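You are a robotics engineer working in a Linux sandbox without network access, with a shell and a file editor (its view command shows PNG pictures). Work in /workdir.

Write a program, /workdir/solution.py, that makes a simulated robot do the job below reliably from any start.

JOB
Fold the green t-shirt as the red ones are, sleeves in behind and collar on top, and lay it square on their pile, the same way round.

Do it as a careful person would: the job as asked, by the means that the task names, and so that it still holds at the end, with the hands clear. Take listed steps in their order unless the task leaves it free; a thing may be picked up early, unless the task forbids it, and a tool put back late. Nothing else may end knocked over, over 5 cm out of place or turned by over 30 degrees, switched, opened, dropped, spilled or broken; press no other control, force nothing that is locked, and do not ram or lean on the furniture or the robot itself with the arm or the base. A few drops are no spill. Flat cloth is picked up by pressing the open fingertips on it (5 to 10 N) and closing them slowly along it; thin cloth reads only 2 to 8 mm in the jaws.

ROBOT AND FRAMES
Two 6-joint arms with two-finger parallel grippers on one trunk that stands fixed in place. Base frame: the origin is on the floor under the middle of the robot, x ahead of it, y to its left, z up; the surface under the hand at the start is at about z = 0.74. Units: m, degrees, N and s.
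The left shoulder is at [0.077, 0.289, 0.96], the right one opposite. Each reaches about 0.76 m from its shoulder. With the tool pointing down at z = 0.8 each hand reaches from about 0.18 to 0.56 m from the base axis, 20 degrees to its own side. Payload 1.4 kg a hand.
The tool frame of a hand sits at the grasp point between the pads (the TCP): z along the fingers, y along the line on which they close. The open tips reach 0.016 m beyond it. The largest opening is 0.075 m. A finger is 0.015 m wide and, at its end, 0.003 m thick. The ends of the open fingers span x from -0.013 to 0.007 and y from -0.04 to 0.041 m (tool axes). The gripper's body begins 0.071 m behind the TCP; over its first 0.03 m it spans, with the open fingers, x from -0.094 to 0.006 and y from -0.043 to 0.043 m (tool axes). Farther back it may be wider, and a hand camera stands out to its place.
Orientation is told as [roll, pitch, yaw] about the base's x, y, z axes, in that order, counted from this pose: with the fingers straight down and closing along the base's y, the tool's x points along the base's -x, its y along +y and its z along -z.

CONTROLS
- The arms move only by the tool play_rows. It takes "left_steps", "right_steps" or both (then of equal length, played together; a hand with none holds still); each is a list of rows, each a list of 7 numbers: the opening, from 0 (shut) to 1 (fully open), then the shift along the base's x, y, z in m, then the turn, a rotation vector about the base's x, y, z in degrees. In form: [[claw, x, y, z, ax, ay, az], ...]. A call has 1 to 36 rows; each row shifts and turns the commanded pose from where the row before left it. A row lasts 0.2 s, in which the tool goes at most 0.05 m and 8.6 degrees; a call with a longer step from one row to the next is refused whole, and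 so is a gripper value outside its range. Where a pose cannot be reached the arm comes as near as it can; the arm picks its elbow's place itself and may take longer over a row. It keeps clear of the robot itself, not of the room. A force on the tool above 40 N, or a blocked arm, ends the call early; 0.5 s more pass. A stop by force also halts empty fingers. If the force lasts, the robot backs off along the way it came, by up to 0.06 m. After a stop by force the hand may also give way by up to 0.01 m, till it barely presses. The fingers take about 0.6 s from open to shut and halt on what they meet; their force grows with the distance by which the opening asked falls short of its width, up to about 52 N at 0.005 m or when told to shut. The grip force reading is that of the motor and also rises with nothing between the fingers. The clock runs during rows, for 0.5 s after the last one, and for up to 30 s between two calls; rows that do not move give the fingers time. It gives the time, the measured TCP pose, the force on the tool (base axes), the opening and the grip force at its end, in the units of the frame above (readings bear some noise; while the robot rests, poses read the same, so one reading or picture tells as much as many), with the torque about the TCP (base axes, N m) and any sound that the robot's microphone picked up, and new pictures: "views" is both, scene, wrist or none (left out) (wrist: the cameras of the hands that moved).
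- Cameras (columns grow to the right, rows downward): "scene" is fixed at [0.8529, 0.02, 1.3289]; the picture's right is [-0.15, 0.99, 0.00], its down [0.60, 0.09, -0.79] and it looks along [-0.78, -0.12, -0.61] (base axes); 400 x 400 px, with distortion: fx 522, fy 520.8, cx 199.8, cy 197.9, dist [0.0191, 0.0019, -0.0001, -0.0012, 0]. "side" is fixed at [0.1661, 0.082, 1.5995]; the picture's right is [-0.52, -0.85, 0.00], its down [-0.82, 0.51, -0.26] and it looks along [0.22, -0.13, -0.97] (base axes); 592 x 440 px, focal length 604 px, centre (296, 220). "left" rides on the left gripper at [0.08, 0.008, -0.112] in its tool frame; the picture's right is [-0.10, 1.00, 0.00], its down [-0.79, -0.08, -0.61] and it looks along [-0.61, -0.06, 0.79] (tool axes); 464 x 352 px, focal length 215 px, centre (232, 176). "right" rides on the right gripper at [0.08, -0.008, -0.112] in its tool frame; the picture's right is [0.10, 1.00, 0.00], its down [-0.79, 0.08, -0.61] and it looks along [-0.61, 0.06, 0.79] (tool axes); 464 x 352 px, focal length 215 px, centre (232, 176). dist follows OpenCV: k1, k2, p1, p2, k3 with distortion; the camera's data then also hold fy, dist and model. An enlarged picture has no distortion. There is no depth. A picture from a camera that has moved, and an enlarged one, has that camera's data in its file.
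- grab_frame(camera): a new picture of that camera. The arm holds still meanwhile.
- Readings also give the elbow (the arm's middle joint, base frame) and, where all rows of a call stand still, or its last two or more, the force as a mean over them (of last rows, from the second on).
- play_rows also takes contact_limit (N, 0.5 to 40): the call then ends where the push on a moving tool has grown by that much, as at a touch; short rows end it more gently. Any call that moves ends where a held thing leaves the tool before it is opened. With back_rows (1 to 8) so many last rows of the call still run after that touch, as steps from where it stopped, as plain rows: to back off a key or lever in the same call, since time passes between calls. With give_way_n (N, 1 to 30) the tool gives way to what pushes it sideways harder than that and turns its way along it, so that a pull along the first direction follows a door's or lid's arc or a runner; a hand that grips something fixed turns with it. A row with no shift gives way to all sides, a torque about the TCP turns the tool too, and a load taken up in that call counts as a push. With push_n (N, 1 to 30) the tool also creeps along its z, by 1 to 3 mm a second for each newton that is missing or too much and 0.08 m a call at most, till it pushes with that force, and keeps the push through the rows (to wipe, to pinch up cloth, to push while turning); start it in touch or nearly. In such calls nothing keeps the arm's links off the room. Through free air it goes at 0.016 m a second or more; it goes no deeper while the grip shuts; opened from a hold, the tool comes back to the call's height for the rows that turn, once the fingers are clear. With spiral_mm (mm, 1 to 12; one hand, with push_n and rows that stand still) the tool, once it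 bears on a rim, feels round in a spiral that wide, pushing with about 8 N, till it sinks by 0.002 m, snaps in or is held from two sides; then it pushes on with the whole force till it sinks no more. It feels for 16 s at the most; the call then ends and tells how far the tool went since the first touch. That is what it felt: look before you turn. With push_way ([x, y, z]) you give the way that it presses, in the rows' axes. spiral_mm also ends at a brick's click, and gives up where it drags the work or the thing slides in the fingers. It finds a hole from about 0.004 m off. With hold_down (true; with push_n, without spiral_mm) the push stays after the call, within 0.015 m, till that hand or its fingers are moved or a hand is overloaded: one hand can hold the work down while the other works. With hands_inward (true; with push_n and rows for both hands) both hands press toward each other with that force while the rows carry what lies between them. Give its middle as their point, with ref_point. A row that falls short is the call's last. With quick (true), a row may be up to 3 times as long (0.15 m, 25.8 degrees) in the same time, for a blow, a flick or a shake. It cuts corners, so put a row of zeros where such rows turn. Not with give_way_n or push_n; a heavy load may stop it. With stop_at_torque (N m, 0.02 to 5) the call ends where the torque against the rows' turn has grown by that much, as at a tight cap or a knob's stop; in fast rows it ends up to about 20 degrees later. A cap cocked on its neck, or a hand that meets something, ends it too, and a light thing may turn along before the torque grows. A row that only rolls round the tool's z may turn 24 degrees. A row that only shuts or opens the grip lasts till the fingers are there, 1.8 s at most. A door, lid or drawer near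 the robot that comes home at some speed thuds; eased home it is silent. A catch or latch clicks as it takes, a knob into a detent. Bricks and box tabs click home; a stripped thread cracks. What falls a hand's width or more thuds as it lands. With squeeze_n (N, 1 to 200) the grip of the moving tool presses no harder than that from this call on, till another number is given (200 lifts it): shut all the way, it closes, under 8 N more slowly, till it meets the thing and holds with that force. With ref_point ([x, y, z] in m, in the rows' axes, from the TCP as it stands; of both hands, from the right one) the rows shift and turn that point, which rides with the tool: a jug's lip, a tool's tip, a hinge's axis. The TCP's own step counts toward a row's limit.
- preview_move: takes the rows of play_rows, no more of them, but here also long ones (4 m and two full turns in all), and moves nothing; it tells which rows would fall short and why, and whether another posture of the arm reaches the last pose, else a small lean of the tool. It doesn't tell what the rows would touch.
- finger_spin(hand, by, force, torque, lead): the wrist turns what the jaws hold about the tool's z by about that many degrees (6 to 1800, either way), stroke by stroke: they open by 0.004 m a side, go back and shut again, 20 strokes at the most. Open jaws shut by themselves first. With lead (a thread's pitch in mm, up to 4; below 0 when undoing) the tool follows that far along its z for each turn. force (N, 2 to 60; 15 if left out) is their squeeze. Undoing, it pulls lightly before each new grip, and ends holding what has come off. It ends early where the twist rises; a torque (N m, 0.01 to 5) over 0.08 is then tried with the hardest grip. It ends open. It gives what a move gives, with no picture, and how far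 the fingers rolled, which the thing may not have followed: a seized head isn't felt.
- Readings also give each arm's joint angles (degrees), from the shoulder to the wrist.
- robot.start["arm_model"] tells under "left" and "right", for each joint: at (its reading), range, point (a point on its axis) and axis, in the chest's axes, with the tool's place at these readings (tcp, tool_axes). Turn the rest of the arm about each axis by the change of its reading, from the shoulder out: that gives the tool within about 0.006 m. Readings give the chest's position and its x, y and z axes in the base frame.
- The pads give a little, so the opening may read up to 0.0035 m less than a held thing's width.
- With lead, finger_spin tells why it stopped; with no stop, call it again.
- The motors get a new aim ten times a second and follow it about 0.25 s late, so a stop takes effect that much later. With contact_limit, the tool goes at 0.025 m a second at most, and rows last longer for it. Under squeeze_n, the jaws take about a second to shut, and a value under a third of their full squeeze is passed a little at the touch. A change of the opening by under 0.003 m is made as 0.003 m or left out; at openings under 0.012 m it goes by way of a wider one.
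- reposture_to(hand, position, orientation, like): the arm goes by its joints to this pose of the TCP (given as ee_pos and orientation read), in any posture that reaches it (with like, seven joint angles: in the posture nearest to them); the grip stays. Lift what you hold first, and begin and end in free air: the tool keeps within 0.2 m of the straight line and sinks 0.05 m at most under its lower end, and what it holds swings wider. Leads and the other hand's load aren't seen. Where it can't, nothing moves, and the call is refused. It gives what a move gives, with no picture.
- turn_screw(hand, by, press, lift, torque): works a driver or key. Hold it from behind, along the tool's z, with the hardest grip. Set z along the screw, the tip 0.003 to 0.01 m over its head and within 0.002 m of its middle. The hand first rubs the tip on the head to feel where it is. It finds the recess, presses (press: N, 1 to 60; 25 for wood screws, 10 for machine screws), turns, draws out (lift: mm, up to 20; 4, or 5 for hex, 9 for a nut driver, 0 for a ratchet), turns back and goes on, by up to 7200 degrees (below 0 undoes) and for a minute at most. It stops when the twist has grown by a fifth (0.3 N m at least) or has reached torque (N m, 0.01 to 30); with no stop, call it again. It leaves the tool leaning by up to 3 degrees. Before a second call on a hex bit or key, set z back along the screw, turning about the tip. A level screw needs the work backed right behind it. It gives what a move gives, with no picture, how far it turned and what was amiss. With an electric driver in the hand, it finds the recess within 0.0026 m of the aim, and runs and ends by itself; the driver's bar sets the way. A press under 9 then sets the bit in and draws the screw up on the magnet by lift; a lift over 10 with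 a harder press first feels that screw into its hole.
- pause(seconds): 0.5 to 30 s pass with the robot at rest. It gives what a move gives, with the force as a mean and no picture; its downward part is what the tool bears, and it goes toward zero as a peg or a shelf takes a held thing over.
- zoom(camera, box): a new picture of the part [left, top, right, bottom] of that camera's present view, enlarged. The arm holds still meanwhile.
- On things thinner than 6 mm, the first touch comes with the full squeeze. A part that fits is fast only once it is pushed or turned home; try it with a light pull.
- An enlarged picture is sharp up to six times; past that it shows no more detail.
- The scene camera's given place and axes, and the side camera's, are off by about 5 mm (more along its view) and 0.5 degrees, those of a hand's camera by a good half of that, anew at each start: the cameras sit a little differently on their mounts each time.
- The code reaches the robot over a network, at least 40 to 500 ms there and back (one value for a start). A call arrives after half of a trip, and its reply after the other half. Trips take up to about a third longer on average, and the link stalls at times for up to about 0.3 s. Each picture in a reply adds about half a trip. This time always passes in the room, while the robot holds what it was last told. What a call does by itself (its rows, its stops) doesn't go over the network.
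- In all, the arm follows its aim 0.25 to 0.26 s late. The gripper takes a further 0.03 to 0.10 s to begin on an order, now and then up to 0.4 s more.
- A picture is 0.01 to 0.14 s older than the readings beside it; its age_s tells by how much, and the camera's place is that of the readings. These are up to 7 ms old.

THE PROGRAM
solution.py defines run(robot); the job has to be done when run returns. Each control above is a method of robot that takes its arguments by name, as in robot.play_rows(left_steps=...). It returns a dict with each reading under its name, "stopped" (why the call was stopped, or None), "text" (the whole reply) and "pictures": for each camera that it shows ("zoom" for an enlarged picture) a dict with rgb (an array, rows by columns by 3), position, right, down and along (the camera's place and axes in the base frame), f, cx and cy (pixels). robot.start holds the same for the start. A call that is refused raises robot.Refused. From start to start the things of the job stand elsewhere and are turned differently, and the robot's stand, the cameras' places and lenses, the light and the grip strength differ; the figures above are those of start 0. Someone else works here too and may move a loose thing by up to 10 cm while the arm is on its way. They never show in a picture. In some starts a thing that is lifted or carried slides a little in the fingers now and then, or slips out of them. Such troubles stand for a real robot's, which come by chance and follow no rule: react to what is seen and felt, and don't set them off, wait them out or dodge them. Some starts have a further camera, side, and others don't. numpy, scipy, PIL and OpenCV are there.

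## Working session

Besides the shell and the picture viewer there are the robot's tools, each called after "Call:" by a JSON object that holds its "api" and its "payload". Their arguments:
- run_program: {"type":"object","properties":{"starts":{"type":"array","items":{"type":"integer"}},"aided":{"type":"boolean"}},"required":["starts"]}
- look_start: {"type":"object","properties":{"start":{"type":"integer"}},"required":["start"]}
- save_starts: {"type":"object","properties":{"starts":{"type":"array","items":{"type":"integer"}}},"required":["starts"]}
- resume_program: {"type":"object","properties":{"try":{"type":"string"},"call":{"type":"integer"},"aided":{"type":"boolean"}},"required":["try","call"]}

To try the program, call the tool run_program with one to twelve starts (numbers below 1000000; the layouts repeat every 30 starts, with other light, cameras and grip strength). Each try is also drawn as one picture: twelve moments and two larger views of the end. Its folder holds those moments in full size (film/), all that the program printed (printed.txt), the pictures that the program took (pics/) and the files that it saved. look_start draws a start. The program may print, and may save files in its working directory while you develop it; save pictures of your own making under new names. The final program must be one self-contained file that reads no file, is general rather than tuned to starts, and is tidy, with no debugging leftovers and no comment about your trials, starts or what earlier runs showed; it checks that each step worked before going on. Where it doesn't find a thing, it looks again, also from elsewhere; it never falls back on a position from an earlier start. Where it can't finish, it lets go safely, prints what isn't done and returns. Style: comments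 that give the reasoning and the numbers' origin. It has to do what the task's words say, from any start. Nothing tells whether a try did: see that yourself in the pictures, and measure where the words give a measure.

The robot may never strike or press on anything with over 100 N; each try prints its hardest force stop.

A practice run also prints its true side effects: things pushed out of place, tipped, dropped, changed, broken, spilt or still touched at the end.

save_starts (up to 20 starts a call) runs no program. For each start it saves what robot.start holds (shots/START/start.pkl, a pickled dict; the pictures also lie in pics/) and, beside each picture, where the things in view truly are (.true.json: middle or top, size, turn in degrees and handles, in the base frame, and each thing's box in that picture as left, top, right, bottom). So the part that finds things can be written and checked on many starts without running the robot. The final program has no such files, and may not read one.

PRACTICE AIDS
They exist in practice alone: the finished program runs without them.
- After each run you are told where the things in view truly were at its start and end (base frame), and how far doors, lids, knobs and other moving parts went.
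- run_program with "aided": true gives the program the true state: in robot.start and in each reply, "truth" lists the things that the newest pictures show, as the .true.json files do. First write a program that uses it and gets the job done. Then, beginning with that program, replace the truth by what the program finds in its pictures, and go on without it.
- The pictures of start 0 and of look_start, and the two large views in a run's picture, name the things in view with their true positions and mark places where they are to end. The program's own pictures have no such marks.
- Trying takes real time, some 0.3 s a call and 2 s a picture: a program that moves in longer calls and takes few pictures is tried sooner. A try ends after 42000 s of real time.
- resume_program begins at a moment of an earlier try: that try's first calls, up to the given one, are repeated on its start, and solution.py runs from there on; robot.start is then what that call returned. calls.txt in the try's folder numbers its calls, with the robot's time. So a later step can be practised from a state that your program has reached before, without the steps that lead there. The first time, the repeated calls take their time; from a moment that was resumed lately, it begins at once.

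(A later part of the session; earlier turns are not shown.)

```bash
cd /workdir && cat src/d_shirt.py src/e_work.py
```

```text
# ---------------------------------------------------------------- the shirt's shape
# The flat shirt, as measured in top views: u runs from the hem to the collar, v to the side.

HEM_CORNER = np.array([0, 0.152])
ARMPIT = np.array([0.252, 0.155])
CUFF = np.array([0.25, 0.198])
SLEEVE_TIP = np.array([0.335, 0.236])
SHOULDER_SEAM = np.array([0.392, 0.13])
COLLAR_TIP = np.array([0.428, 0.048])
NECK = np.array([0.412, 0])
PRINT = np.array([0.25, 0])
HALF_OUTLINE = [("hem", np.zeros(2)), ("side", HEM_CORNER), ("sleeve", ARMPIT), ("sleeve", CUFF), ("sleeve", SLEEVE_TIP),
                ("shoulder", SHOULDER_SEAM), ("neck", COLLAR_TIP), (None, NECK)]
FLAT = np.array([p for _, p in HALF_OUTLINE] + [p * [1, -1] for _, p in HALF_OUTLINE[-2:0:-1]])


def flat_rim():
    """Points 1 cm apart round the flat shirt, their outward normals and what they belong to."""
    points, normals, parts = [], [], []
    for side in (1, -1):
        for (part, a), (_, b) in zip(HALF_OUTLINE, HALF_OUTLINE[1:]):
            count = round(norm(b - a) / 0.01)
            points += [(a + (b - a) * (k + 0.5) / count) * [1, side] for k in range(count)]
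            normals += [turned(unit(b - a), 90) * [1, side]] * count
            parts += [part + "+-"[side < 0]] * count
    return np.array(points), np.array(normals), np.array(parts)


RIM, RIM_NORMALS, RIM_PARTS = flat_rim()


class Lie(Box):
    """A way in which the flat shirt may lie, fitted to as much of an outline as it explains.
    With `about`, a place on the shirt, only the rim near that place counts."""

    def __init__(self, centre, yaw, top, about=None):
        super().__init__(centre, yaw, (0, 0))
        self.top = top
        heed = np.ones(len(RIM)) if about is None else np.exp(-(norm(RIM - about) / 0.13)**2)
        for slack in (0.028, 0.021, 0.017, 0.014, 0.014, 0.014):
            rim, out = self.world(RIM), turned(RIM_NORMALS, self.yaw)
            apart = norm(rim[:, None] - top.rim) + 0.04 * (1 - out @ top.normals.T)
            self.fits = np.exp(-(apart.min(1) / slack)**2)
            pivot = heed @ rim / heed.sum()
            slopes = np.c_[out, (turned(rim - pivot, 90) * out).sum(1)]
            misses = ((top.rim[apart.argmin(1)] - rim) * out).sum(1)
            step = np.linalg.solve(slopes.T @ (slopes * (heed * self.fits)[:, None]) + np.diag([0.3, 0.3, 0.01]),
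                                   slopes.T @ (misses * heed * self.fits))
            self.centre = pivot + step[:2] + turned(self.centre - pivot, math.degrees(step[2]))
            self.yaw = wrap(self.yaw + math.degrees(step[2]))
        self.share = heed @ self.fits / heed.sum()
        # The length of rim that is found, less a charge for cloth outside the shirt's shape.
        beyond = (top.shirt & (top.grid.fill(self.world(FLAT)) == 0)).sum() * top.grid.step**2
        self.merit = 0.01 * self.fits.sum() - 12 * beyond

    def near(self, place):
        return Lie(self.centre, self.yaw, self.top, place)

    def shows(self, *parts):
        """How much of these parts' rim is found in the outline, from 0 to 1."""
        return self.fits[np.isin(RIM_PARTS, parts)].mean()

    def corner(self, place, outward, within):
        """The outline's outermost point near a corner of the shirt, or None."""
        rim = self.local(self.top.rim)
        near = np.flatnonzero(norm(rim - place) < within)
        return self.top.rim[near[(rim[near] @ outward).argmax()]] if len(near) else None

    def hem_corner(self, side):
        return self.corner(HEM_CORNER * [1, side], [-1, 0.6 * side], 0.09)

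    def sleeve_tip(self, side):
        return self.corner(SLEEVE_TIP * [1, side], [0.5, side], 0.1)

    def print_shows(self):
        """The area of print on the chest."""
        return (np.abs(self.local(self.top.grid.xy[self.top.printed]) - PRINT) < 0.11).all(1).sum() * self.top.grid.step**2


def find_lies(top):
    """The likely ways in which the shirt lies, best first. Each pair of a rim point and an
    outline point that face the same way votes for a place; the best are then refined."""
    points, normals = top.rim, top.normals
    corner, found = points.mean(0) - 0.6, []
    for yaw in range(0, 360, 6):
        i, j = np.nonzero(turned(RIM_NORMALS, yaw) @ normals.T > 0.94)
        cells = ((points[j] - turned(RIM[i], yaw) - corner) / 0.008).astype(int).clip(0, 149)
        votes = np.bincount(cells[:, 0] * 150 + cells[:, 1], minlength=150**2).reshape(150, 150)
        votes = cv2.GaussianBlur(votes.astype(np.float32), (0, 0), 1)
        found.append((votes.max(), corner + 0.008 * (np.array(divmod(votes.argmax(), 150)) + 0.5), yaw))
    peaks = [fit for k, fit in enumerate(found) if fit[0] >= max(found[k - 1][0], found[(k + 1) % 60][0])]
    lies = [Lie(centre, yaw, top) for _, centre, yaw in sorted(peaks, key=lambda fit: -fit[0])[:10]]
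    return sorted(lies, key=lambda lie: -lie.merit)


# ---------------------------------------------------------------- the work place

# Postures for the first look round: high, low and far, with the wrist turned
# each way, so that every joint's offset shows. They keep within 0.47 m of the
# robot's middle, since walls aren't known yet, and the hands 0.25 m apart.
LOOK_ROUND = np.array([
    [22, 10, 89, 79, 90, 6], [18, 24, 80, 70, 90, 30], [4, 10, 70, 85, 70, 100], [4, 30, 60, 86, 90, 110],
    [-10, 25, 70, 80, 65, 90], [-22, 8, 88, 82, 90, 35], [0, -11, 91, 80, 90, 0], [8, 40, 56, 60, 90, 0],
    [15, 22, 94, 60, 100, -35], [20, 10, 70, 85, 110, -70], [10, 20, 65, 85, 120, -90], [10, 30, 60, 86, 90, -110],
    [-15, 23, 76, 72, 90, -40], [20, 5, 88, 84, 90, 20]], float)
PRESS = 7           # N on the cloth, the middle of what the task names
HOVER = 0.08        # the fingertips travel this high, clear of a heap
OPENING = 0.4       # 30 mm, which gathers a small fold and not a bunch
UPRIGHT = (0, 0)


class Outlooks:
    """The postures from which a hand can look at the table, to choose from."""

    def __init__(self, rig, hand, sample):
        self.rig, self.hand, shapes = rig, hand, []
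        for out, z in itertools.product((0.2, 0.28, 0.36, 0.44, 0.52), (0.92, 0.99, 1.06, 1.13)):
            q = rig.reach(hand, at(SHOULDER[hand] + [out, 0, 0], z), 0)
            wrists = [(90, 0), (90, 45), (90, -45), (90, 90), (90, -90), (65, 90), (115, -90), (45, 90), (135, -90)]
            shapes += [np.r_[0, q[1:4], wrist] for wrist in wrists if q is not None]
        p0, R0 = forward(hand, sample.q)
        poses = [forward(hand, q) for q in shapes]
        C = np.array([p + R @ R0.T @ (sample.C - p0) for p, R in poses]) - SHOULDER[hand]
        R = np.array([R @ R0.T @ sample.R for _, R in poses])
        swings = np.arange(-70, 71, 10)
        self.q = np.vstack([np.add(shapes, [swing, 0, 0, 0, 0, 0]) for swing in swings])
        self.C = np.vstack([C @ rz(-SIDE[hand] * swing).T for swing in swings]) + SHOULDER[hand]
        self.R = np.vstack([rz(-SIDE[hand] * swing) @ R for swing in swings])
        self.K = sample.K
        self.free = cv2.erode(cv2.fillPoly(np.ones_like(sample.free), [View.GRIPPER], 0), disc(14), borderValue=0)

    def best(self, xy, have, other):
        """The posture that adds most to how well the points are seen, and how well that is."""
        sight = np.c_[xy, np.full(len(xy), TABLE)] - self.C[:, None]
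        h = sight @ self.R @ self.K.T
        u, v = np.moveaxis((h[..., :2] / np.maximum(h[..., 2:], 0.01)).astype(int), -1, 0)
        well = self.free[v.clip(0, len(self.free) - 1), u.clip(0, self.free.shape[1] - 1)] * (h[..., 2] > 0)
        well = np.maximum(have, well * (0.5 + 0.5 / (1 + 2 * (sight[..., :2]**2).sum(2) / sight[..., 2]**2)))
        travel = np.abs(self.q - self.rig.aim[self.hand]).max(1)
        for k in np.argsort(travel / 3000 - well.mean(1)):
            if self.rig.allowed(self.hand, self.q[k]) and gap({self.hand: self.q[k], OTHER[self.hand]: other}) > 0.1:
                return self.q[k], well[k]
        raise Trouble("no place to look from")


class Bench:
    """The robot at its table: looking, pinching and carrying."""

    def __init__(self, robot):
        self.rig = rig = Rig(robot)
        rig.reset(dict.fromkeys(HANDS, LOOK_ROUND[0]))
        views = []
        for q in LOOK_ROUND:
            rig.move({hand: [q] for hand in HANDS}, 0.45, dict.fromkeys(HANDS, OPENING), rest=1)
            views += [rig.view(hand) for hand in HANDS]
        count = rig.calibrate(views + [rig.view(name) for name in ("scene", "side") if name in robot.start["pictures"]])
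        self.table = find_table(views)
        self.pile = find_pile(views, Grid((0.5, 0), (0.6, 1), 0.004), TABLE + 0.03)
        # A wall may stand at any side of the table but those which the robot reaches over.
        for k in range(4):
            normal = way(self.table.yaw + 90 * k)
            point = self.table.centre - normal * self.table.size[k % 2] / 2
            if min((SHOULDER[hand][:2] - point) @ normal for hand in HANDS) > 0.2:
                rig.walls.append((point, normal))
        self.outlooks = {hand: Outlooks(rig, hand, next(v for v in views if v.camera == hand)) for hand in HANDS}
        corners = self.table.corners()
        low, high = np.maximum(corners.min(0) - 0.1, (-0.1, -0.95)), np.minimum(corners.max(0) + 0.1, (0.95, 0.8))
        self.grid = Grid((low + high) / 2, (high - low) / 2, 0.003)
        self.top = TopView(views, self.grid, slant=1)
        trace("room", count, rig.shift, vars(self.table), vars(self.pile), views=views, x=rig.calibration.x, table=self.table, pile=self.pile)
        self.touch_table(HANDS)

    def touch_table(self, hands):
        """Pictures leave the fingertips' height some millimetres in doubt; a touch settles it."""
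        rig, spots = self.rig, {}
        xy = self.grid.xy[::8, ::8].reshape(-1, 2).astype(float)
        room = np.minimum(self.table.depth(xy), -self.pile.depth(xy))
        room = np.minimum(room, norm(xy - self.top.outline.mean(0)) - 0.17)
        for hand in hands:
            merit = np.minimum(room, 0.12) - 0.3 * norm(xy - SHOULDER[hand][:2] - [0.33, -0.08 * SIDE[hand]])
            for k in np.argsort(-merit)[:40:4]:
                found = self.plan({hand: Grip(xy[k], heading(xy[k] - SHOULDER[hand][:2]), 30)}, {hand: [(at(xy[k], TABLE + HOVER), 0, UPRIGHT)]})
                if found and room[k] > 0.03:
                    spots.update(found)
                    break
        if len(spots) == 2 and gap({hand: spot.above(0) for hand, spot in spots.items()}) < 0.06:
            for hand in hands:
                self.touch_table([hand])
        elif spots:
            rig.travel({**self.idle(), **{hand: spot.above(HOVER) for hand, spot in spots.items()}})
            rig.move({hand: [spot.above(0.025)] for hand, spot in spots.items()})
            rig.move({hand: [spot.above(-0.018)] for hand, spot in spots.items()}, 0.025, rest=1)
            for hand, spot in spots.items():
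                miss = rig.tip(hand)[2] - rig.tip(hand, spot.above(0))[2]
                trace("touch", hand, spot.xy, spot.tilt, miss)
                rig.shift[hand][2] -= np.clip(miss, -0.015, 0.015)
            rig.move({hand: [spot.above(HOVER)] for hand, spot in spots.items()}, 0.35)

    def views_of(self, xy, hands):
        """Pictures from where the points xy are seen best."""
        rig, views, well = self.rig, [], np.zeros(len(xy))
        for _ in range(3):
            postures = dict(rig.aim, **{hand: PARKED for hand in hands})
            for hand in sorted(hands, key=lambda hand: norm(xy.mean(0) - SHOULDER[hand][:2])):
                postures[hand], well = self.outlooks[hand].best(xy, well, postures[OTHER[hand]])
            rig.travel({hand: postures[hand] for hand in hands}, dict.fromkeys(hands, OPENING), rest=1)
            views += [rig.view(hand) for hand in hands]
            if (well > 0).mean() > 0.95:
                break
        return views

    def look(self, xy, hands=HANDS, z=TABLE + 0.003, tag="look"):
        """A top view of the shirt, which is expected about the points xy."""
        views = self.views_of(xy, hands)
        top = TopView(views, self.grid, z)
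        if len(hands) == 2 and len(top.unseen()) > 4:
            views += self.views_of(np.vstack([top.unseen()[::3], top.rim[::12]]), hands)
            top = TopView(views, self.grid, z)
        trace(tag, len(views), round(top.area, 4), views=views, outline=top.outline, z=z, tips={h: self.rig.tip(h) for h in HANDS})
        self.top = top
        return top

    def spots(self, hand, grip):
        """The ways in which a hand can stand for a grip, best first. The tilt is across the
        closing line, so that both tips lie on the cloth; beyond 40 degrees the camera would too."""
        out, found = heading(grip.xy - SHOULDER[hand][:2]), []
        for turn, half in itertools.product(np.linspace(-grip.stray, grip.stray, 2 * math.ceil(grip.stray / 15) + 1), (-180, 0, 180)):
            yaw = out + wrap(grip.yaw + turn - out, 180) + half
            if abs(yaw - out) > grip.wrist or grip.tilt and abs(wrap(yaw - grip.yaw)) > 90:
                continue
            tilt, _ = self.rig.least_tilt(hand, at(grip.xy, grip.z + 0.02), lambda tilt: stance(yaw, tilt * way(yaw)), grip.tilt, 40)
            if tilt is not None:
                spot = Spot(self.rig, hand, grip, yaw, tilt + 2 * (tilt > grip.tilt), abs(turn) + tilt)
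                found += [spot] * spot.possible()
        return sorted(found, key=lambda spot: spot.cost)

    def route(self, spot, stations):
        """Postures for stations, each a point, a turn since the pinch and a lean."""
        return [self.rig.reach(spot.hand, point, spot.yaw + turn, lean) for point, turn, lean in stations]

    def idle(self):
        """Where each arm waits while the other works: swung aside, unless it holds something."""
        rig = self.rig
        return {hand: rig.aim[hand] if rig.holds(hand) else
                next((q for q in (PARKED - [swing, 0, 0, 0, 0, 0] for swing in (35, 20)) if rig.allowed(hand, q)), PARKED) for hand in HANDS}

    def plan(self, grips, stations):
        """Spots for the grips from which the hands can go through their stations, or None."""
        options = []
        for hand, grip in grips.items():
            options.append([])
            for spot in self.spots(hand, grip)[:8]:
                route = self.route(spot, stations[hand])
                if any(q is None for q in route):
                    break
                point, turn, _ = stations[hand][-1]
                twist = max(0, abs(spot.yaw + turn - heading(point - SHOULDER[hand])) - WRIST_TURN)
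                options[-1].append((spot.cost + grip.strict * twist, spot, [spot.above(HOVER), spot.above(0), *route]))
        for choice in sorted(itertools.product(*options), key=lambda choice: sum(cost for cost, _, _ in choice))[:30]:
            routes = {spot.hand: route for _, spot, route in choice}
            over = {**self.idle(), **{hand: route[0] for hand, route in routes.items()}}
            if gap(over) > CLEAR and self.rig.keep_apart(routes, over):
                return {spot.hand: spot for _, spot, _ in choice}
        return None

    def hover(self, spots):
        """Goes over the spots and moves them to where the hands' own cameras now show the cloth."""
        rig = self.rig
        rig.travel({**self.idle(), **{hand: spot.above(HOVER) for hand, spot in spots.items()}},
                   {hand: spot.grip.opening for hand, spot in spots.items()}, rest=1)
        views = {hand: rig.view(hand) for hand in spots}
        drifts = {hand: self.top.drift(views[hand], spot.xy) for hand, spot in spots.items()}
        trace("hover", drifts, {h: rig.lag(h) for h in spots}, views=list(views.values()), marks=[s.xy for s in spots.values()], outline=self.top.outline)
        for hand, (shift, differs) in drifts.items():
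            # In free air the arms end within 6 mm of their aim; far more would make the way down a blow.
            if norm(rig.lag(hand)) > 0.016:
                raise Trouble("a hand doesn't get over the cloth")
            if norm(shift) > 0.025 or differs > 0.12:
                raise Trouble("the cloth isn't where it was seen")
            spots[hand] = spots[hand].moved(shift)

    def pinch(self, spots):
        """Presses the open fingertips on the cloth and closes them slowly along it."""
        rig, rows = self.rig, {}
        self.hover(spots)
        for hand, spot in spots.items():
            # The last steps are short, since a touch at more than 3 cm/s is a knock.
            rows[hand] = [spot.above(height) for height in (0.05, 0.028, 0.015, 0.007, 0.002, -0.002)]
            push = strain(hand, rows[hand][-1], [0, 0, -PRESS])
            rows[hand] += [rows[hand][-1] + share * push for share in [0.2, 0.5, *np.linspace(0.75, 1.1, 7)]]
        closing = np.r_[[1] * 9, 0.75, 0.5, 0.25, 0, 0, 0]
        rig.play(rows, {hand: closing * spot.grip.opening for hand, spot in spots.items()})
        trace("pinched", {h: (rig.tip(h), s.xy, round(s.yaw), float(s.tilt), float(rig.width(h))) for h, s in spots.items()})
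        if not all(rig.holds(hand) for hand in spots):
            self.let_go(spots, {hand: [(at(spot.xy, spot.grip.z + 0.003), 0, UPRIGHT)] for hand, spot in spots.items()})
            raise Trouble("the fingers missed the cloth")

    def carry(self, spots, stations, speed):
        self.rig.move({hand: self.route(spot, stations[hand]) for hand, spot in spots.items()}, speed)

    def let_go(self, spots, stations, away=(0, 0)):
        """Opens at the last station, then draws the fingers off by `away` and up."""
        rows = {}
        for hand, spot in spots.items():
            point, turn, lean = stations[hand][-1]
            steps = ((0, 0.001), (0, 0.002), (0.15, 0.004), (0.6, 0.012), (1, 0.035), (1, 0.07), (1, 0.11))
            rows[hand] = [self.rig.aim[hand]]
            for share, rise in steps:
                # The drawing off is given up where it would take the hand out of its room.
                fits = [q for q in self.route(spot, [(point + at(np.multiply(away, share * k), rise), turn, lean) for k in (1, 0)])
                        if q is not None and np.abs(q - rows[hand][-1]).max() < 22]
                rows[hand].append(fits[0] if fits else rows[hand][-1])
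        self.rig.play({hand: route[1:] for hand, route in rows.items()}, {hand: spot.grip.opening for hand, spot in spots.items()})

    def stand_back(self):
        """Sets down whatever is held and parks both arms, however they were left."""
        rig = self.rig
        drops = {hand: TABLE + 0.09 - rig.tip(hand)[2] for hand in HANDS if rig.holds(hand) and rig.tip(hand)[2] > TABLE + 0.1}
        if drops:
            rig.shove(drops)
        rig.shove(dict.fromkeys(HANDS, 0.005), 0.6)
        rig.shove({hand: max(0, TABLE + 0.16 - rig.tip(hand)[2]) for hand in HANDS})
        for hand in sorted(HANDS, key=lambda hand: -rig.tip(hand)[2]):
            rig.reset({hand: PARKED})


class Grip:
    """A place to pinch, with the fingers closing across `yaw` or up to `stray` off that.
    `strict` says how bad it is if the wrist can't turn all the way with the cloth."""

    def __init__(self, xy, yaw, stray=90, z=TABLE, opening=OPENING, strict=0.5, tilt=0):
        self.xy, self.yaw, self.stray, self.z, self.opening, self.strict, self.tilt = xy, yaw, stray, z, opening, strict, tilt
        self.wrist = 180 if tilt else WRIST_TURN + 5


class Spot:
    """A grip with the hand's stance over it."""

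    def __init__(self, rig, hand, grip, yaw, tilt, cost):
        self.rig, self.hand, self.grip, self.xy, self.yaw, self.tilt, self.cost = rig, hand, grip, grip.xy, yaw, tilt, cost

    def above(self, height):
        """The posture with the tips' lower corner (10 mm off their middle) so high above the point."""
        p = at(self.xy, self.grip.z + height + 0.01 * math.sin(math.radians(self.tilt)))
        most = self.tilt if height <= 0.02 else self.tilt + 12
        return self.rig.least_tilt(self.hand, p, lambda tilt: stance(self.yaw, tilt * way(self.yaw)), self.tilt, most)[1]

    def possible(self):
        return all(self.above(height) is not None for height in (0, -0.02, 0.02, 0.028, 0.05, HOVER))

    def moved(self, shift):
        """This spot shifted, as far as the arm can follow."""
        for share, more in itertools.product((1, 0.5), (0, 5)):
            spot = Spot(self.rig, self.hand, self.grip, self.yaw, self.tilt + more, self.cost)
            spot.xy = self.xy + share * shift
            if spot.possible():
                return spot
        return self
```

```bash
cd /workdir && cat src/f_job.py; cat exp/e9.py; cat tools/dev.py; cat tools/mk.sh
```

```text
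# ---------------------------------------------------------------- the job

INSET = 0.015       # a corner is pinched this far inside its tip
FOLD_LINE = 0.088   # the side folds lie this far from the middle
OPT = {}


def area(box, step=0.06):
    """Points all over a Box."""
    u, v = (np.linspace(-side / 2, side / 2, int(side / step) + 2) for side in box.size)
    return box.world(np.dstack(np.meshgrid(u, v)).reshape(-1, 2))


class Lane(Box):
    """The ground for a lay. The held edge ends at `centre`, with the cloth toward `yaw` from it.
    The cloth hangs `drop` from the hands, the right one `lead` ahead of the left along the cloth."""

    def __init__(self, centre, yaw, drop, lead=0):
        super().__init__(centre, yaw, (0, 0))
        self.drop, self.lead, self.run = drop, lead, drop + 0.06

    def stations(self, points, span):
        """From the points up to the top, and from there down, for hands `span` apart."""
        start, across = (points["left"] + points["right"]) / 2, points["left"] - points["right"]
        turn = wrap(self.yaw + 90 - heading(across))
        peak, high = self.world([self.run, 0]), self.drop + 0.035
        width = math.sqrt(max(span**2 - self.lead**2, 0.01))
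        up, down = {}, {}
        for hand, side in SIDE.items():
            def station(centre, z, share, width, slope):
                along, rise = way(slope)
                ahead = -side * self.lead / 2 * share * at(-along * way(self.yaw), rise)
                point = at(centre + side * width / 2 * way(self.yaw + 90 - turn * (1 - share)), TABLE + z) + ahead
                return point, turn * share, UPRIGHT
            up[hand] = [(at(points[hand], TABLE + 0.06), 0, UPRIGHT),
                        station(start + 0.25 * (peak - start), 0.17, 0.4, min(norm(across), width), 90),
                        station(start + 0.65 * (peak - start), 0.1 + 0.55 * high, 0.85, width - 0.03, 90),
                        station(peak, high, 1, width + 0.015, 90)]
            down[hand] = [station(self.world([self.run * (1 - gone), 0]), 0.009 + (high - 0.009) * left, 1, width + more, slope)
                          for gone, left, more, slope in ((0.05, 0.88, 0.012, 90), (0.25, 0.66, 0.012, 75), (0.5, 0.42, 0.012, 55),
                                                          (0.75, 0.2, 0.008, 35), (0.9, 0.06, 0.003, 15), (1, 0, -0.002, 0))]
        return up, down

    def shorten(self, rig, points, span):
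        """Takes as much off the run as the arms are too short for."""
        while self.run > 0.2 and any(rig.reach(hand, up[-1][0], self.yaw) is None for wide in (span, span + 0.06)
                                     for hand, up in self.stations(points, wide)[0].items()):
            self.run -= 0.01
        self.run -= 0.01 * (self.run < self.drop + 0.06)


class Job(Bench):
    def __init__(self, robot):
        super().__init__(robot)
        self.lay_out()

    def lay_out(self):
        corners = self.table.corners()
        self.front, self.end = corners[:, 0].min(), corners[:, 1].max()
        self.middle = float(np.clip(0, self.pile.centre[1] + 0.42, self.end - 0.26))
        self.field = Box((0.47, self.middle), 0, (0.5, 0.52))
        self.history = []

    def corner_grip(self, tip):
        inward, _ = self.top.inward(tip)
        return Grip(tip + INSET * inward, heading(inward))

    def lay(self, spots, points, span, lane):
        """Lifts the held cloth, draws it taut and lays it toward the robot, so that the table drags it flat."""
        rig = self.rig
        up, down = lane.stations(points, span)
        self.carry(spots, up, 0.3)
        for _ in range(6):
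            told, got = (norm(rig.tip("left", q["left"]) - rig.tip("right", q["right"]))
                         for q in (rig.aim, {hand: rig.posture(hand) for hand in HANDS}))
            trace("stretch", round(told, 3), round(got, 3), [float(rig.width(h)) for h in HANDS])
            span += 0.03
            wider = {hand: way[-1:] for hand, way in lane.stations(points, span)[0].items()}
            if told - got > 0.02 or not all(rig.holds(hand) and self.route(spots[hand], wider[hand])[0] is not None for hand in HANDS):
                break
            self.carry(spots, wider, 0.15)
        taut = lane.stations(points, got)[1]
        if all(q is not None for hand in HANDS for q in self.route(spots[hand], taut[hand])):
            down = taut
        self.carry(spots, down, 0.24)
        self.let_go(spots, down, -0.012 * way(lane.yaw))

    def plan_lay(self, grips, span, lanes):
        points = {hand: grip.xy for hand, grip in grips.items()}
        for lane in lanes:
            lane.shorten(self.rig, points, span)
            up, down = lane.stations(points, span)
            spots = self.plan(grips, {hand: up[hand] + down[hand] for hand in HANDS})
            if spots:
                return spots, lane
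        trace("no plan", points)
        return None, None

    def pinch_and_lay(self, grips, span, lanes):
        spots, lane = self.plan_lay(grips, span, lanes)
        if spots:
            trace("lane", lane.centre, lane.yaw, round(lane.run, 2))
            self.pinch(spots)
            self.lay(spots, {hand: spot.xy for hand, spot in spots.items()}, span, lane)
        return bool(spots)

    def spread(self):
        """Hangs the shirt from its farthest tip, trails it out on the table, takes what hung lowest and lays it down by both."""
        rig, top = self.rig, self.top
        reach = norm(top.rim - top.grid.xy[top.shirt].mean(0))
        tips = [k for k in np.argsort(-reach) if reach[k] >= np.roll(reach, 8 - k)[:17].max()]
        for k, hand in itertools.product(np.roll(tips, 1 - self.history.count("spread")), HANDS[::-1]):
            grip = self.corner_grip(top.rim[k])
            high, end = self.field.world(np.array([[0.05, -0.11], [-0.17, 0.27]]) * [1, SIDE[hand]])
            up = [(at(grip.xy, TABLE + 0.08), 0, UPRIGHT), (at((grip.xy + high) / 2, TABLE + 0.3), 0, UPRIGHT), (at(high, TABLE + 0.53), 0, UPRIGHT)]
            down = [(at(high + (end - high) * gone, TABLE + z), 0, UPRIGHT) for gone, z in ((0.1, 0.42), (0.25, 0.3), (0.5, 0.21), (0.75, 0.15), (1, 0.1))]
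            spots = self.plan({hand: grip}, {hand: up + down})
            if spots:
                break
        else:
            raise Trouble("the shirt lies out of reach")
        other, along = OTHER[hand], unit(end - high)
        self.pinch(spots)
        self.carry(spots, {hand: up}, 0.35)
        self.carry(spots, {hand: down}, 0.3)
        top = self.look(area(Box(end - 0.31 * along, heading(along), (0.38, 0.26))), [other], tag="trail")
        if not rig.holds(hand) or not len(top.rim):
            raise Trouble("the shirt has slipped out")
        low = top.rim[(norm(top.rim - end) * ((top.rim - end) @ along < 0)).argmax()]
        grip, span = self.corner_grip(low), norm(low - end)
        points = {hand: end, other: grip.xy}
        lane = Lane((max(0.27, self.front), self.middle), 0, 0.33)
        lane.shorten(rig, points, span)
        second = self.plan({other: grip}, {other: lane.stations(points, span)[0][other][:1]})
        if not second:
            raise Trouble("the shirt's end lies out of reach")
        self.pinch(second)
        self.lay({**spots, **second}, points, span, lane)
        return True

    def side_grips(self, hem, tip):
        return {"left": self.corner_grip(hem), "right": self.corner_grip(tip)}

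    def side_lanes(self):
        return [Lane((max(0.27, self.front - 0.02) + more, self.middle), 0, 0.42, OPT["lead"]) for more in (0, 0.025)]

    def lay_by_side(self, lie):
        """Lays the shirt across, with its collar to the right, by the sleeve and the hem corner of one side."""
        found = []
        for side, sign in ((1, "+"), (-1, "-")):
            hem, tip = lie.hem_corner(side), lie.sleeve_tip(side)
            if hem is None or tip is None or lie.shows("side" + sign) < 0.3:
                continue
            if lie.shows("sleeve" + sign) + lie.shows("shoulder" + sign, "neck" + sign) > 0.65 and 0.24 < norm(hem - tip) < 0.42:
                # With the collar to the right, side 1 is the far one; brought near, it turns the shirt over.
                flips = side > 0
                face_up = (lie.print_shows() > 0.001) != flips
                sharp = max(self.top.inward(hem)[1], self.top.inward(tip)[1])
                found.append((sharp - face_up, side, hem, tip))
        for _, side, hem, tip in sorted(found, key=lambda option: option[0]):
            trace("side", side, hem, tip)
            if self.pinch_and_lay(self.side_grips(hem, tip), 0.325, self.side_lanes()):
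                return True
        return False

    def hem_lanes(self):
        """The left hand takes the right hem corner next, and can't get at it to the right of y = -0.1.
        Where the table ends too soon for that, the shirt is laid aslant."""
        y = min(0.05, self.end - 0.15)
        yaw = float(np.clip((self.end - y - 0.22) * 220, -16, -7))
        x = max(0.28, self.front + 0.03) - 0.15 * way(yaw)[1]
        return [Lane((x + more, y), yaw, 0.42) for more in (0, 0.025)]

    def lay_by_hem(self, lie):
        corners = [lie.hem_corner(side) for side in (1, -1)]
        if any(p is None for p in corners) or lie.shows("hem+", "hem-") + lie.shows("side+", "side-") < 0.7:
            return False
        return any(self.pinch_and_lay(dict(zip(HANDS, map(self.corner_grip, pair))), 0.275, self.hem_lanes())
                   for pair in sorted((corners, corners[::-1]), key=lambda pair: -pair[0][1]))

    def turn_over(self, lie):
        """Turns the face-up shirt over by one of its fold lines, so that the side beyond falls on its back."""
        places = {"left": np.array([0.022, FOLD_LINE]), "right": np.array([0.382, FOLD_LINE])}
        fits = {hand: lie.near(place) for hand, place in places.items()}
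        points = {hand: fits[hand].world(place) for hand, place in places.items()}
        span = norm(points["left"] - points["right"])
        trace("turn_over?", round(lie.print_shows(), 4), [round(float(f.share), 2) for f in fits.values()], round(span, 3), points)
        if abs(wrap(lie.yaw + 90)) > 30 or lie.print_shows() < 0.001 or min(fit.share for fit in fits.values()) < 0.65 or span < 0.315:
            return False
        line = heading(points["left"] - points["right"])
        grips = {hand: Grip(points[hand], line, 90) for hand in HANDS}
        return self.pinch_and_lay(grips, 0.36, [Lane((max(0.275, self.front + 0.025) + more, self.middle), 0, 0.33) for more in (0, 0.025)])

    def fold(self, grips, ends, rise, z, lean):
        """Carries the pinched edge over an arc to `ends` and lets it go there."""
        chords = {hand: ends[hand] - grip.xy for hand, grip in grips.items()}
        travel = unit(sum(chords.values()))

        def arcs(starts):
            return {hand: [(at(starts[hand].xy + chord * (1 - math.cos(a)) / 2, TABLE + z * min(1, a) + rise * norm(chord) / 2 * math.sin(a)),
                            0, -travel * lean * max(0, a / math.pi * 1.5 - 0.5)) for a in np.radians([30, 60, 90, 120, 150, 180])]
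                    for hand, chord in chords.items()}
        spots = self.plan(grips, arcs(grips))
        if not spots:
            trace("no plan", {h: g.xy for h, g in grips.items()})
            return False
        self.pinch(spots)
        stations = arcs(spots)
        if any(q is None for hand, spot in spots.items() for q in self.route(spot, stations[hand])):
            stations = arcs(grips)
        if OPT.get("film"):
            self.carry(spots, {h: s[:3] for h, s in stations.items()}, 0.14)
            snap(self.rig, "foldmid")
            self.carry(spots, {h: s[3:] for h, s in stations.items()}, 0.14)
        else:
            self.carry(spots, stations, 0.14)
        trace("folded", {h: (self.rig.tip(h), ends[h], float(self.rig.width(h))) for h in spots})
        snap(self.rig, "fold")
        self.let_go(spots, stations, 0.03 * travel)
        return True

    def near_fold(self, lie):
        """The line of the first fold, as a Box with its origin at the hem; None if it isn't there or isn't straight."""
        rim = lie.local(self.top.rim)
        near = rim[(turned(self.top.normals, -lie.yaw)[:, 1] < -0.9) & (rim[:, 0] > 0.04) & (rim[:, 0] < 0.37) & (rim[:, 1] < 0)]
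        if len(near) < 40 or abs(wrap(lie.yaw + 90)) > 30:
            return None
        slope, offset = np.polyfit(*near.T, 1)
        rough = np.std(near[:, 1] - offset - slope * near[:, 0])
        trace("near fold", round(offset, 3), round(offset + 0.4 * slope, 3), "rough", round(rough, 4), "print", round(lie.print_shows(), 4))
        if rough > 0.005 or max(abs(offset + FOLD_LINE), abs(offset + 0.4 * slope + FOLD_LINE)) > 0.03:
            return None
        return Box(lie.world([0, offset]), lie.yaw + math.degrees(math.atan(slope)), (0, 0))

    def fold_far_side(self, lie):
        """Folds the far side and its sleeve onto the back, square to the near fold."""
        edge, tip = self.near_fold(lie), lie.sleeve_tip(1)
        if edge is None or tip is None:
            return False
        hem = lie.near(HEM_CORNER).world(HEM_CORNER + [0.018, -OPT["inset"]])
        grips = {"left": Grip(hem, lie.yaw + OPT["rib"], 90), "right": self.corner_grip(tip)}
        ends = {}
        for hand, grip in grips.items():
            u, v = edge.local(grip.xy)
            ends[hand] = edge.world([u + 0.004 * -SIDE[hand], 2 * 0.18 - v + 0.012])
        return self.fold(grips, ends, 0.8, 0.012, OPT["lean"])

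    def outline_box(self, yaw):
        """The rectangle that the folded shirt fills, turned about `yaw`; None if it has no four sides."""
        top = self.top
        off = wrap(np.degrees(np.arctan2(top.normals[:, 1], top.normals[:, 0])) - yaw, 90)
        turn = off[(np.abs(off[:, None] - off) < 8).sum(1).argmax()]
        for _ in range(3):
            turn = off[np.abs(off - turn) < 12].mean()
        box = Box(top.rim.mean(0), yaw + turn, (0, 0))
        rim, out = box.local(top.rim), turned(top.normals, -box.yaw)
        sides = [[rim[sign * out[:, k] > 0.8, k] for k in (0, 1)] for sign in (-1, 1)]
        if min(len(side) for pair in sides for side in pair) < 8:
            return None
        low, high = (np.array([np.median(side) for side in pair]) for pair in sides)
        box = Box(box.world((low + high) / 2), box.yaw, high - low)
        trace("box", box.centre, round(box.yaw, 1), box.size, "out", round(-box.depth(top.rim).min(), 3), "in", round(box.depth(top.rim).max(), 3))
        return box

    def fold_in_half(self, strip):
        """Folds the collar's end over to the hem."""
        half = strip.size[0] / 2
        grip = Grip(strip.world([half - OPT["neck"], 0]), strip.yaw + OPT["across"], 15, TABLE + 0.002, OPT["wide"])
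        goal = strip.world([OPT["neck"] - half + 0.005, 0])
        return any(self.fold({hand: grip}, {hand: goal}, OPT["rise"], 0.022, OPT["lean2"]) for hand in HANDS[::-1])

    def look_at_pile(self):
        views = self.views_of(area(Box(self.pile.centre, self.pile.yaw, self.pile.size + 0.06)), ["right"])
        pile = find_pile(views, Grid(self.pile.centre, 0.25, 0.002), TABLE + 0.032)
        trace("pile", vars(pile), views=views, outline=pile.corners(), z=TABLE + 0.032)
        self.pile = pile

    def onto_pile(self, bundle):
        """Takes the folded shirt by the middle of its fold and lays it on the pile, collar first."""
        self.look_at_pile()
        pile, length = self.pile, bundle.size[0]
        inset = OPT["carry"]
        grip = Grip(bundle.world([inset - length / 2, 0]), bundle.yaw + 90, 0, TABLE + 0.005, 0.6, strict=5)
        turn = wrap(pile.yaw - bundle.yaw)
        level, radius = TABLE + 0.042 + 0.014, length - inset
        hinge, end = bundle.world([length / 2, 0]), pile.world([inset - length / 2 - 0.004, 0])
        ahead = way(pile.yaw)
        up = [(at(hinge - way(bundle.yaw) * radius * math.cos(a), TABLE + 0.01 + radius * math.sin(a)), 0, UPRIGHT) for a in np.radians([20, 45, 70])]
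        up += [(at(hinge, TABLE + radius + 0.1), 0, UPRIGHT), (at((hinge + end + radius * ahead) / 2, level + radius + 0.06), turn / 2, UPRIGHT),
               (at(end + (radius + 0.02) * ahead, level + radius + 0.04), turn, UPRIGHT)]
        down = [(at(end + ahead * (radius + 0.012) * (1 - math.cos(a)), level + (radius - 0.008) * math.sin(a)), turn, UPRIGHT)
                for a in np.radians([88, 75, 60, 45, 30, 15, 0])]
        spots = self.plan({"right": grip}, {"right": up + down})
        if not spots:
            trace("no plan", grip.xy)
            return False
        self.pinch(spots)
        self.carry(spots, {"right": up[:4]}, 0.18)
        snap(self.rig, "carry", ("scene", "side", "left"))
        self.carry(spots, {"right": up[4:]}, 0.18)
        self.carry(spots, {"right": down}, 0.14)
        trace("carried", self.rig.tip("right"), end, float(self.rig.width("right")))
        self.let_go(spots, {"right": down}, -0.02 * ahead)
        return True

    def attempt(self, name, step, *things):
        """Tries a step and notes it, unless it turns out not to apply."""
        self.history.append(name)
        if not step(*things):
            self.history.pop()
            return False
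        return True

    def advance(self):
        """Looks at the shirt and does the next step. Returns whether the job is done."""
        last = self.history[-1] if self.history else "start"
        if last == "pile":
            self.look(area(Box(self.pile.centre, self.pile.yaw, (0.3, 0.26))), ["right"], z=TABLE + 0.055, tag="end")
            box = self.outline_box(self.pile.yaw)
            trace("end", box and (self.pile.local(box.centre), wrap(box.yaw - self.pile.yaw), box.size))
            return True
        near = max(0.275, self.front + 0.025)
        ground, z = {"start": (Box(self.top.outline.mean(0), 0, (0.3, 0.3)), 0.003),
                     "over": (Box((near + 0.16, self.middle), 0, (0.42, 0.5)), 0.003),
                     "strip": (Box((near + 0.1, self.middle), 0, (0.3, 0.5)), 0.007),
                     "half": (Box((near + 0.1, self.middle + 0.1), 0, (0.3, 0.32)), 0.012)}.get(last, (self.field, 0.003))
        top = self.look(area(ground), z=TABLE + z, tag="after_" + last)
        if not len(top.rim):
            raise Trouble("the shirt is nowhere to be seen")
        box = self.outline_box(-90) if last in ("strip", "half") else None
        if box and last == "half" and box.size[0] < 0.3:
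            return not self.attempt("pile", self.onto_pile, Box(box.centre, box.yaw + 180, box.size))
        if box and box.size[0] > 0.35 and box.size[1] < 0.23:
            return not self.attempt("half", self.fold_in_half, box)
        lie = find_lies(top)[0]
        trace("lie", round(lie.merit, 2), round(lie.yaw), round(top.area, 3))
        steps = [("strip", self.fold_far_side)] * (last in ("over", "strip"))
        steps += [("over", self.turn_over)]
        steps += [("side", self.lay_by_side)] * (self.history[-3:] != ["side"] * 3)
        steps += [("hem", self.lay_by_hem)] * (self.history[-2:] != ["hem"] * 2)
        if not (lie.merit > 0.35 and top.area > 0.05 and any(self.attempt(name, step, lie) for name, step in steps)):
            self.attempt("spread", self.spread)
        return False
@guarded
def run(robot):
    V=variant(robot)
    OPT.update(lead=0.065,inset=(0.010,0.018)[V%2],rib=(0,90)[V//2%2],lean=(45,20)[V//4%2],
               rise=(0.75,0.5,0.9)[V%3],neck=0.02,across=(90,0)[V//3%2],wide=0.5,lean2=(35,60)[V//6%2],carry=(0.012,0.025)[V%2],film=1)
    J=Job(robot);trace('variant',OPT)
    for n in range(OPT.get('steps',10)):
        try:
            if J.advance(): return
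        except Trouble as t:
            trace('TROUBLE',t);snap(J.rig,'trouble');J.stand_back()


# ======================= development harness (not part of the final program)
import time, pickle, os, traceback
cv2.setNumThreads(1)
np.set_printoptions(precision=3, suppress=True, linewidth=200)
_T0 = time.time()
_N = [0]
def log(*a):
    with open('log.txt', 'a') as f: print(*a, file=f)
def _plain(v):
    if isinstance(v, dict): return {k: _plain(x) for k, x in v.items()}
    if isinstance(v, (list, tuple)): return [_plain(x) for x in v]
    if type(v).__module__ in ('numpy', 'builtins') : return v
    return {'__cls__': type(v).__name__, **{k: _plain(x) for k, x in vars(v).items() if k not in ('robot', 'xy', 'reply')}}
def trace(tag, *a, **data):
    log('   #', tag, *a)
    if data:
        with open(f'tr_{_N[0]:03d}_{tag}.pkl', 'wb') as f: pickle.dump(_plain(dict(data, truth=_TR[0], call=_N[0])), f)
_TR = [None]
class Recorder:
    def __init__(s, robot): s._r = robot; s.start = robot.start; s.Refused = robot.Refused; s._truth(robot.start)
    def _truth(s, r):
        for t in r.get('truth') or []:
            if 'green' in t['name'] and t != _TR[0]:
                _TR[0] = t; log('   T', {k: t.get(k) for k in ('own_corners', 'neck', 'lies_open', 'top_z')})
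    def __getattr__(s, name):
        def call(**kw):
            r = getattr(s._r, name)(**kw); _N[0] += 1
            o = f"{_N[0]} [{r.get('time', 0):.1f}|{time.time()-_T0:.0f}] {name}"
            if name == 'play_rows':
                for h in HANDS:
                    if h + '_steps' in kw: o += f" {h[0]}{len(kw[h+'_steps'])}:{np.array(r[h+'_ee_pos'])} F{r[h+'_ft_force']} w{r[h+'_gripper_width']}"
            for k, v in r.items():
                if k not in ('stopped', 'text', 'time', 'pictures', 'truth', 'chest position', 'chest axes', 'arm_model', 'stops so far', 'taken') and not k.startswith(('left_', 'right_')) and 'joints allow' not in k: o += f' |!! {k}: {v}'
            if r.get('stopped'): o += ' STOPPED'
            log(o); s._truth(r)
            return r
        return call

def snap(rig,tag,cams=('scene','side')):
    for c in cams:
        if c in rig.robot.start['pictures']:
            cv2.imwrite(f's_{_N[0]:03d}_{tag}_{c}.jpg',rig.robot.grab_frame(camera=c)['pictures'][c]['rgb'][...,::-1])
def variant(robot):
    p=robot.start['left_ee_pos']
    m=re.search(r'start(\d+)',os.getcwd())
    return int(m.group(1)) if m else int(round(abs(p[0])*1e4+abs(p[1])*1e4))
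def guarded(f):
    def run(robot):
        try: f(Recorder(robot))
        except Exception as e:
            log(traceback.format_exc());print('EXC',repr(e)[:80])
    return run
#!/bin/bash
# usage: mk.sh exp/file.py   (dev build: src/*.py + harness + experiment)
cd /workdir; (echo "import os;os.environ['OPENBLAS_NUM_THREADS']='1'"; cat src/*.py tools/dev.py "$@") > solution.py; python3 -c "import ast;ast.parse(open('solution.py').read())"; date
```

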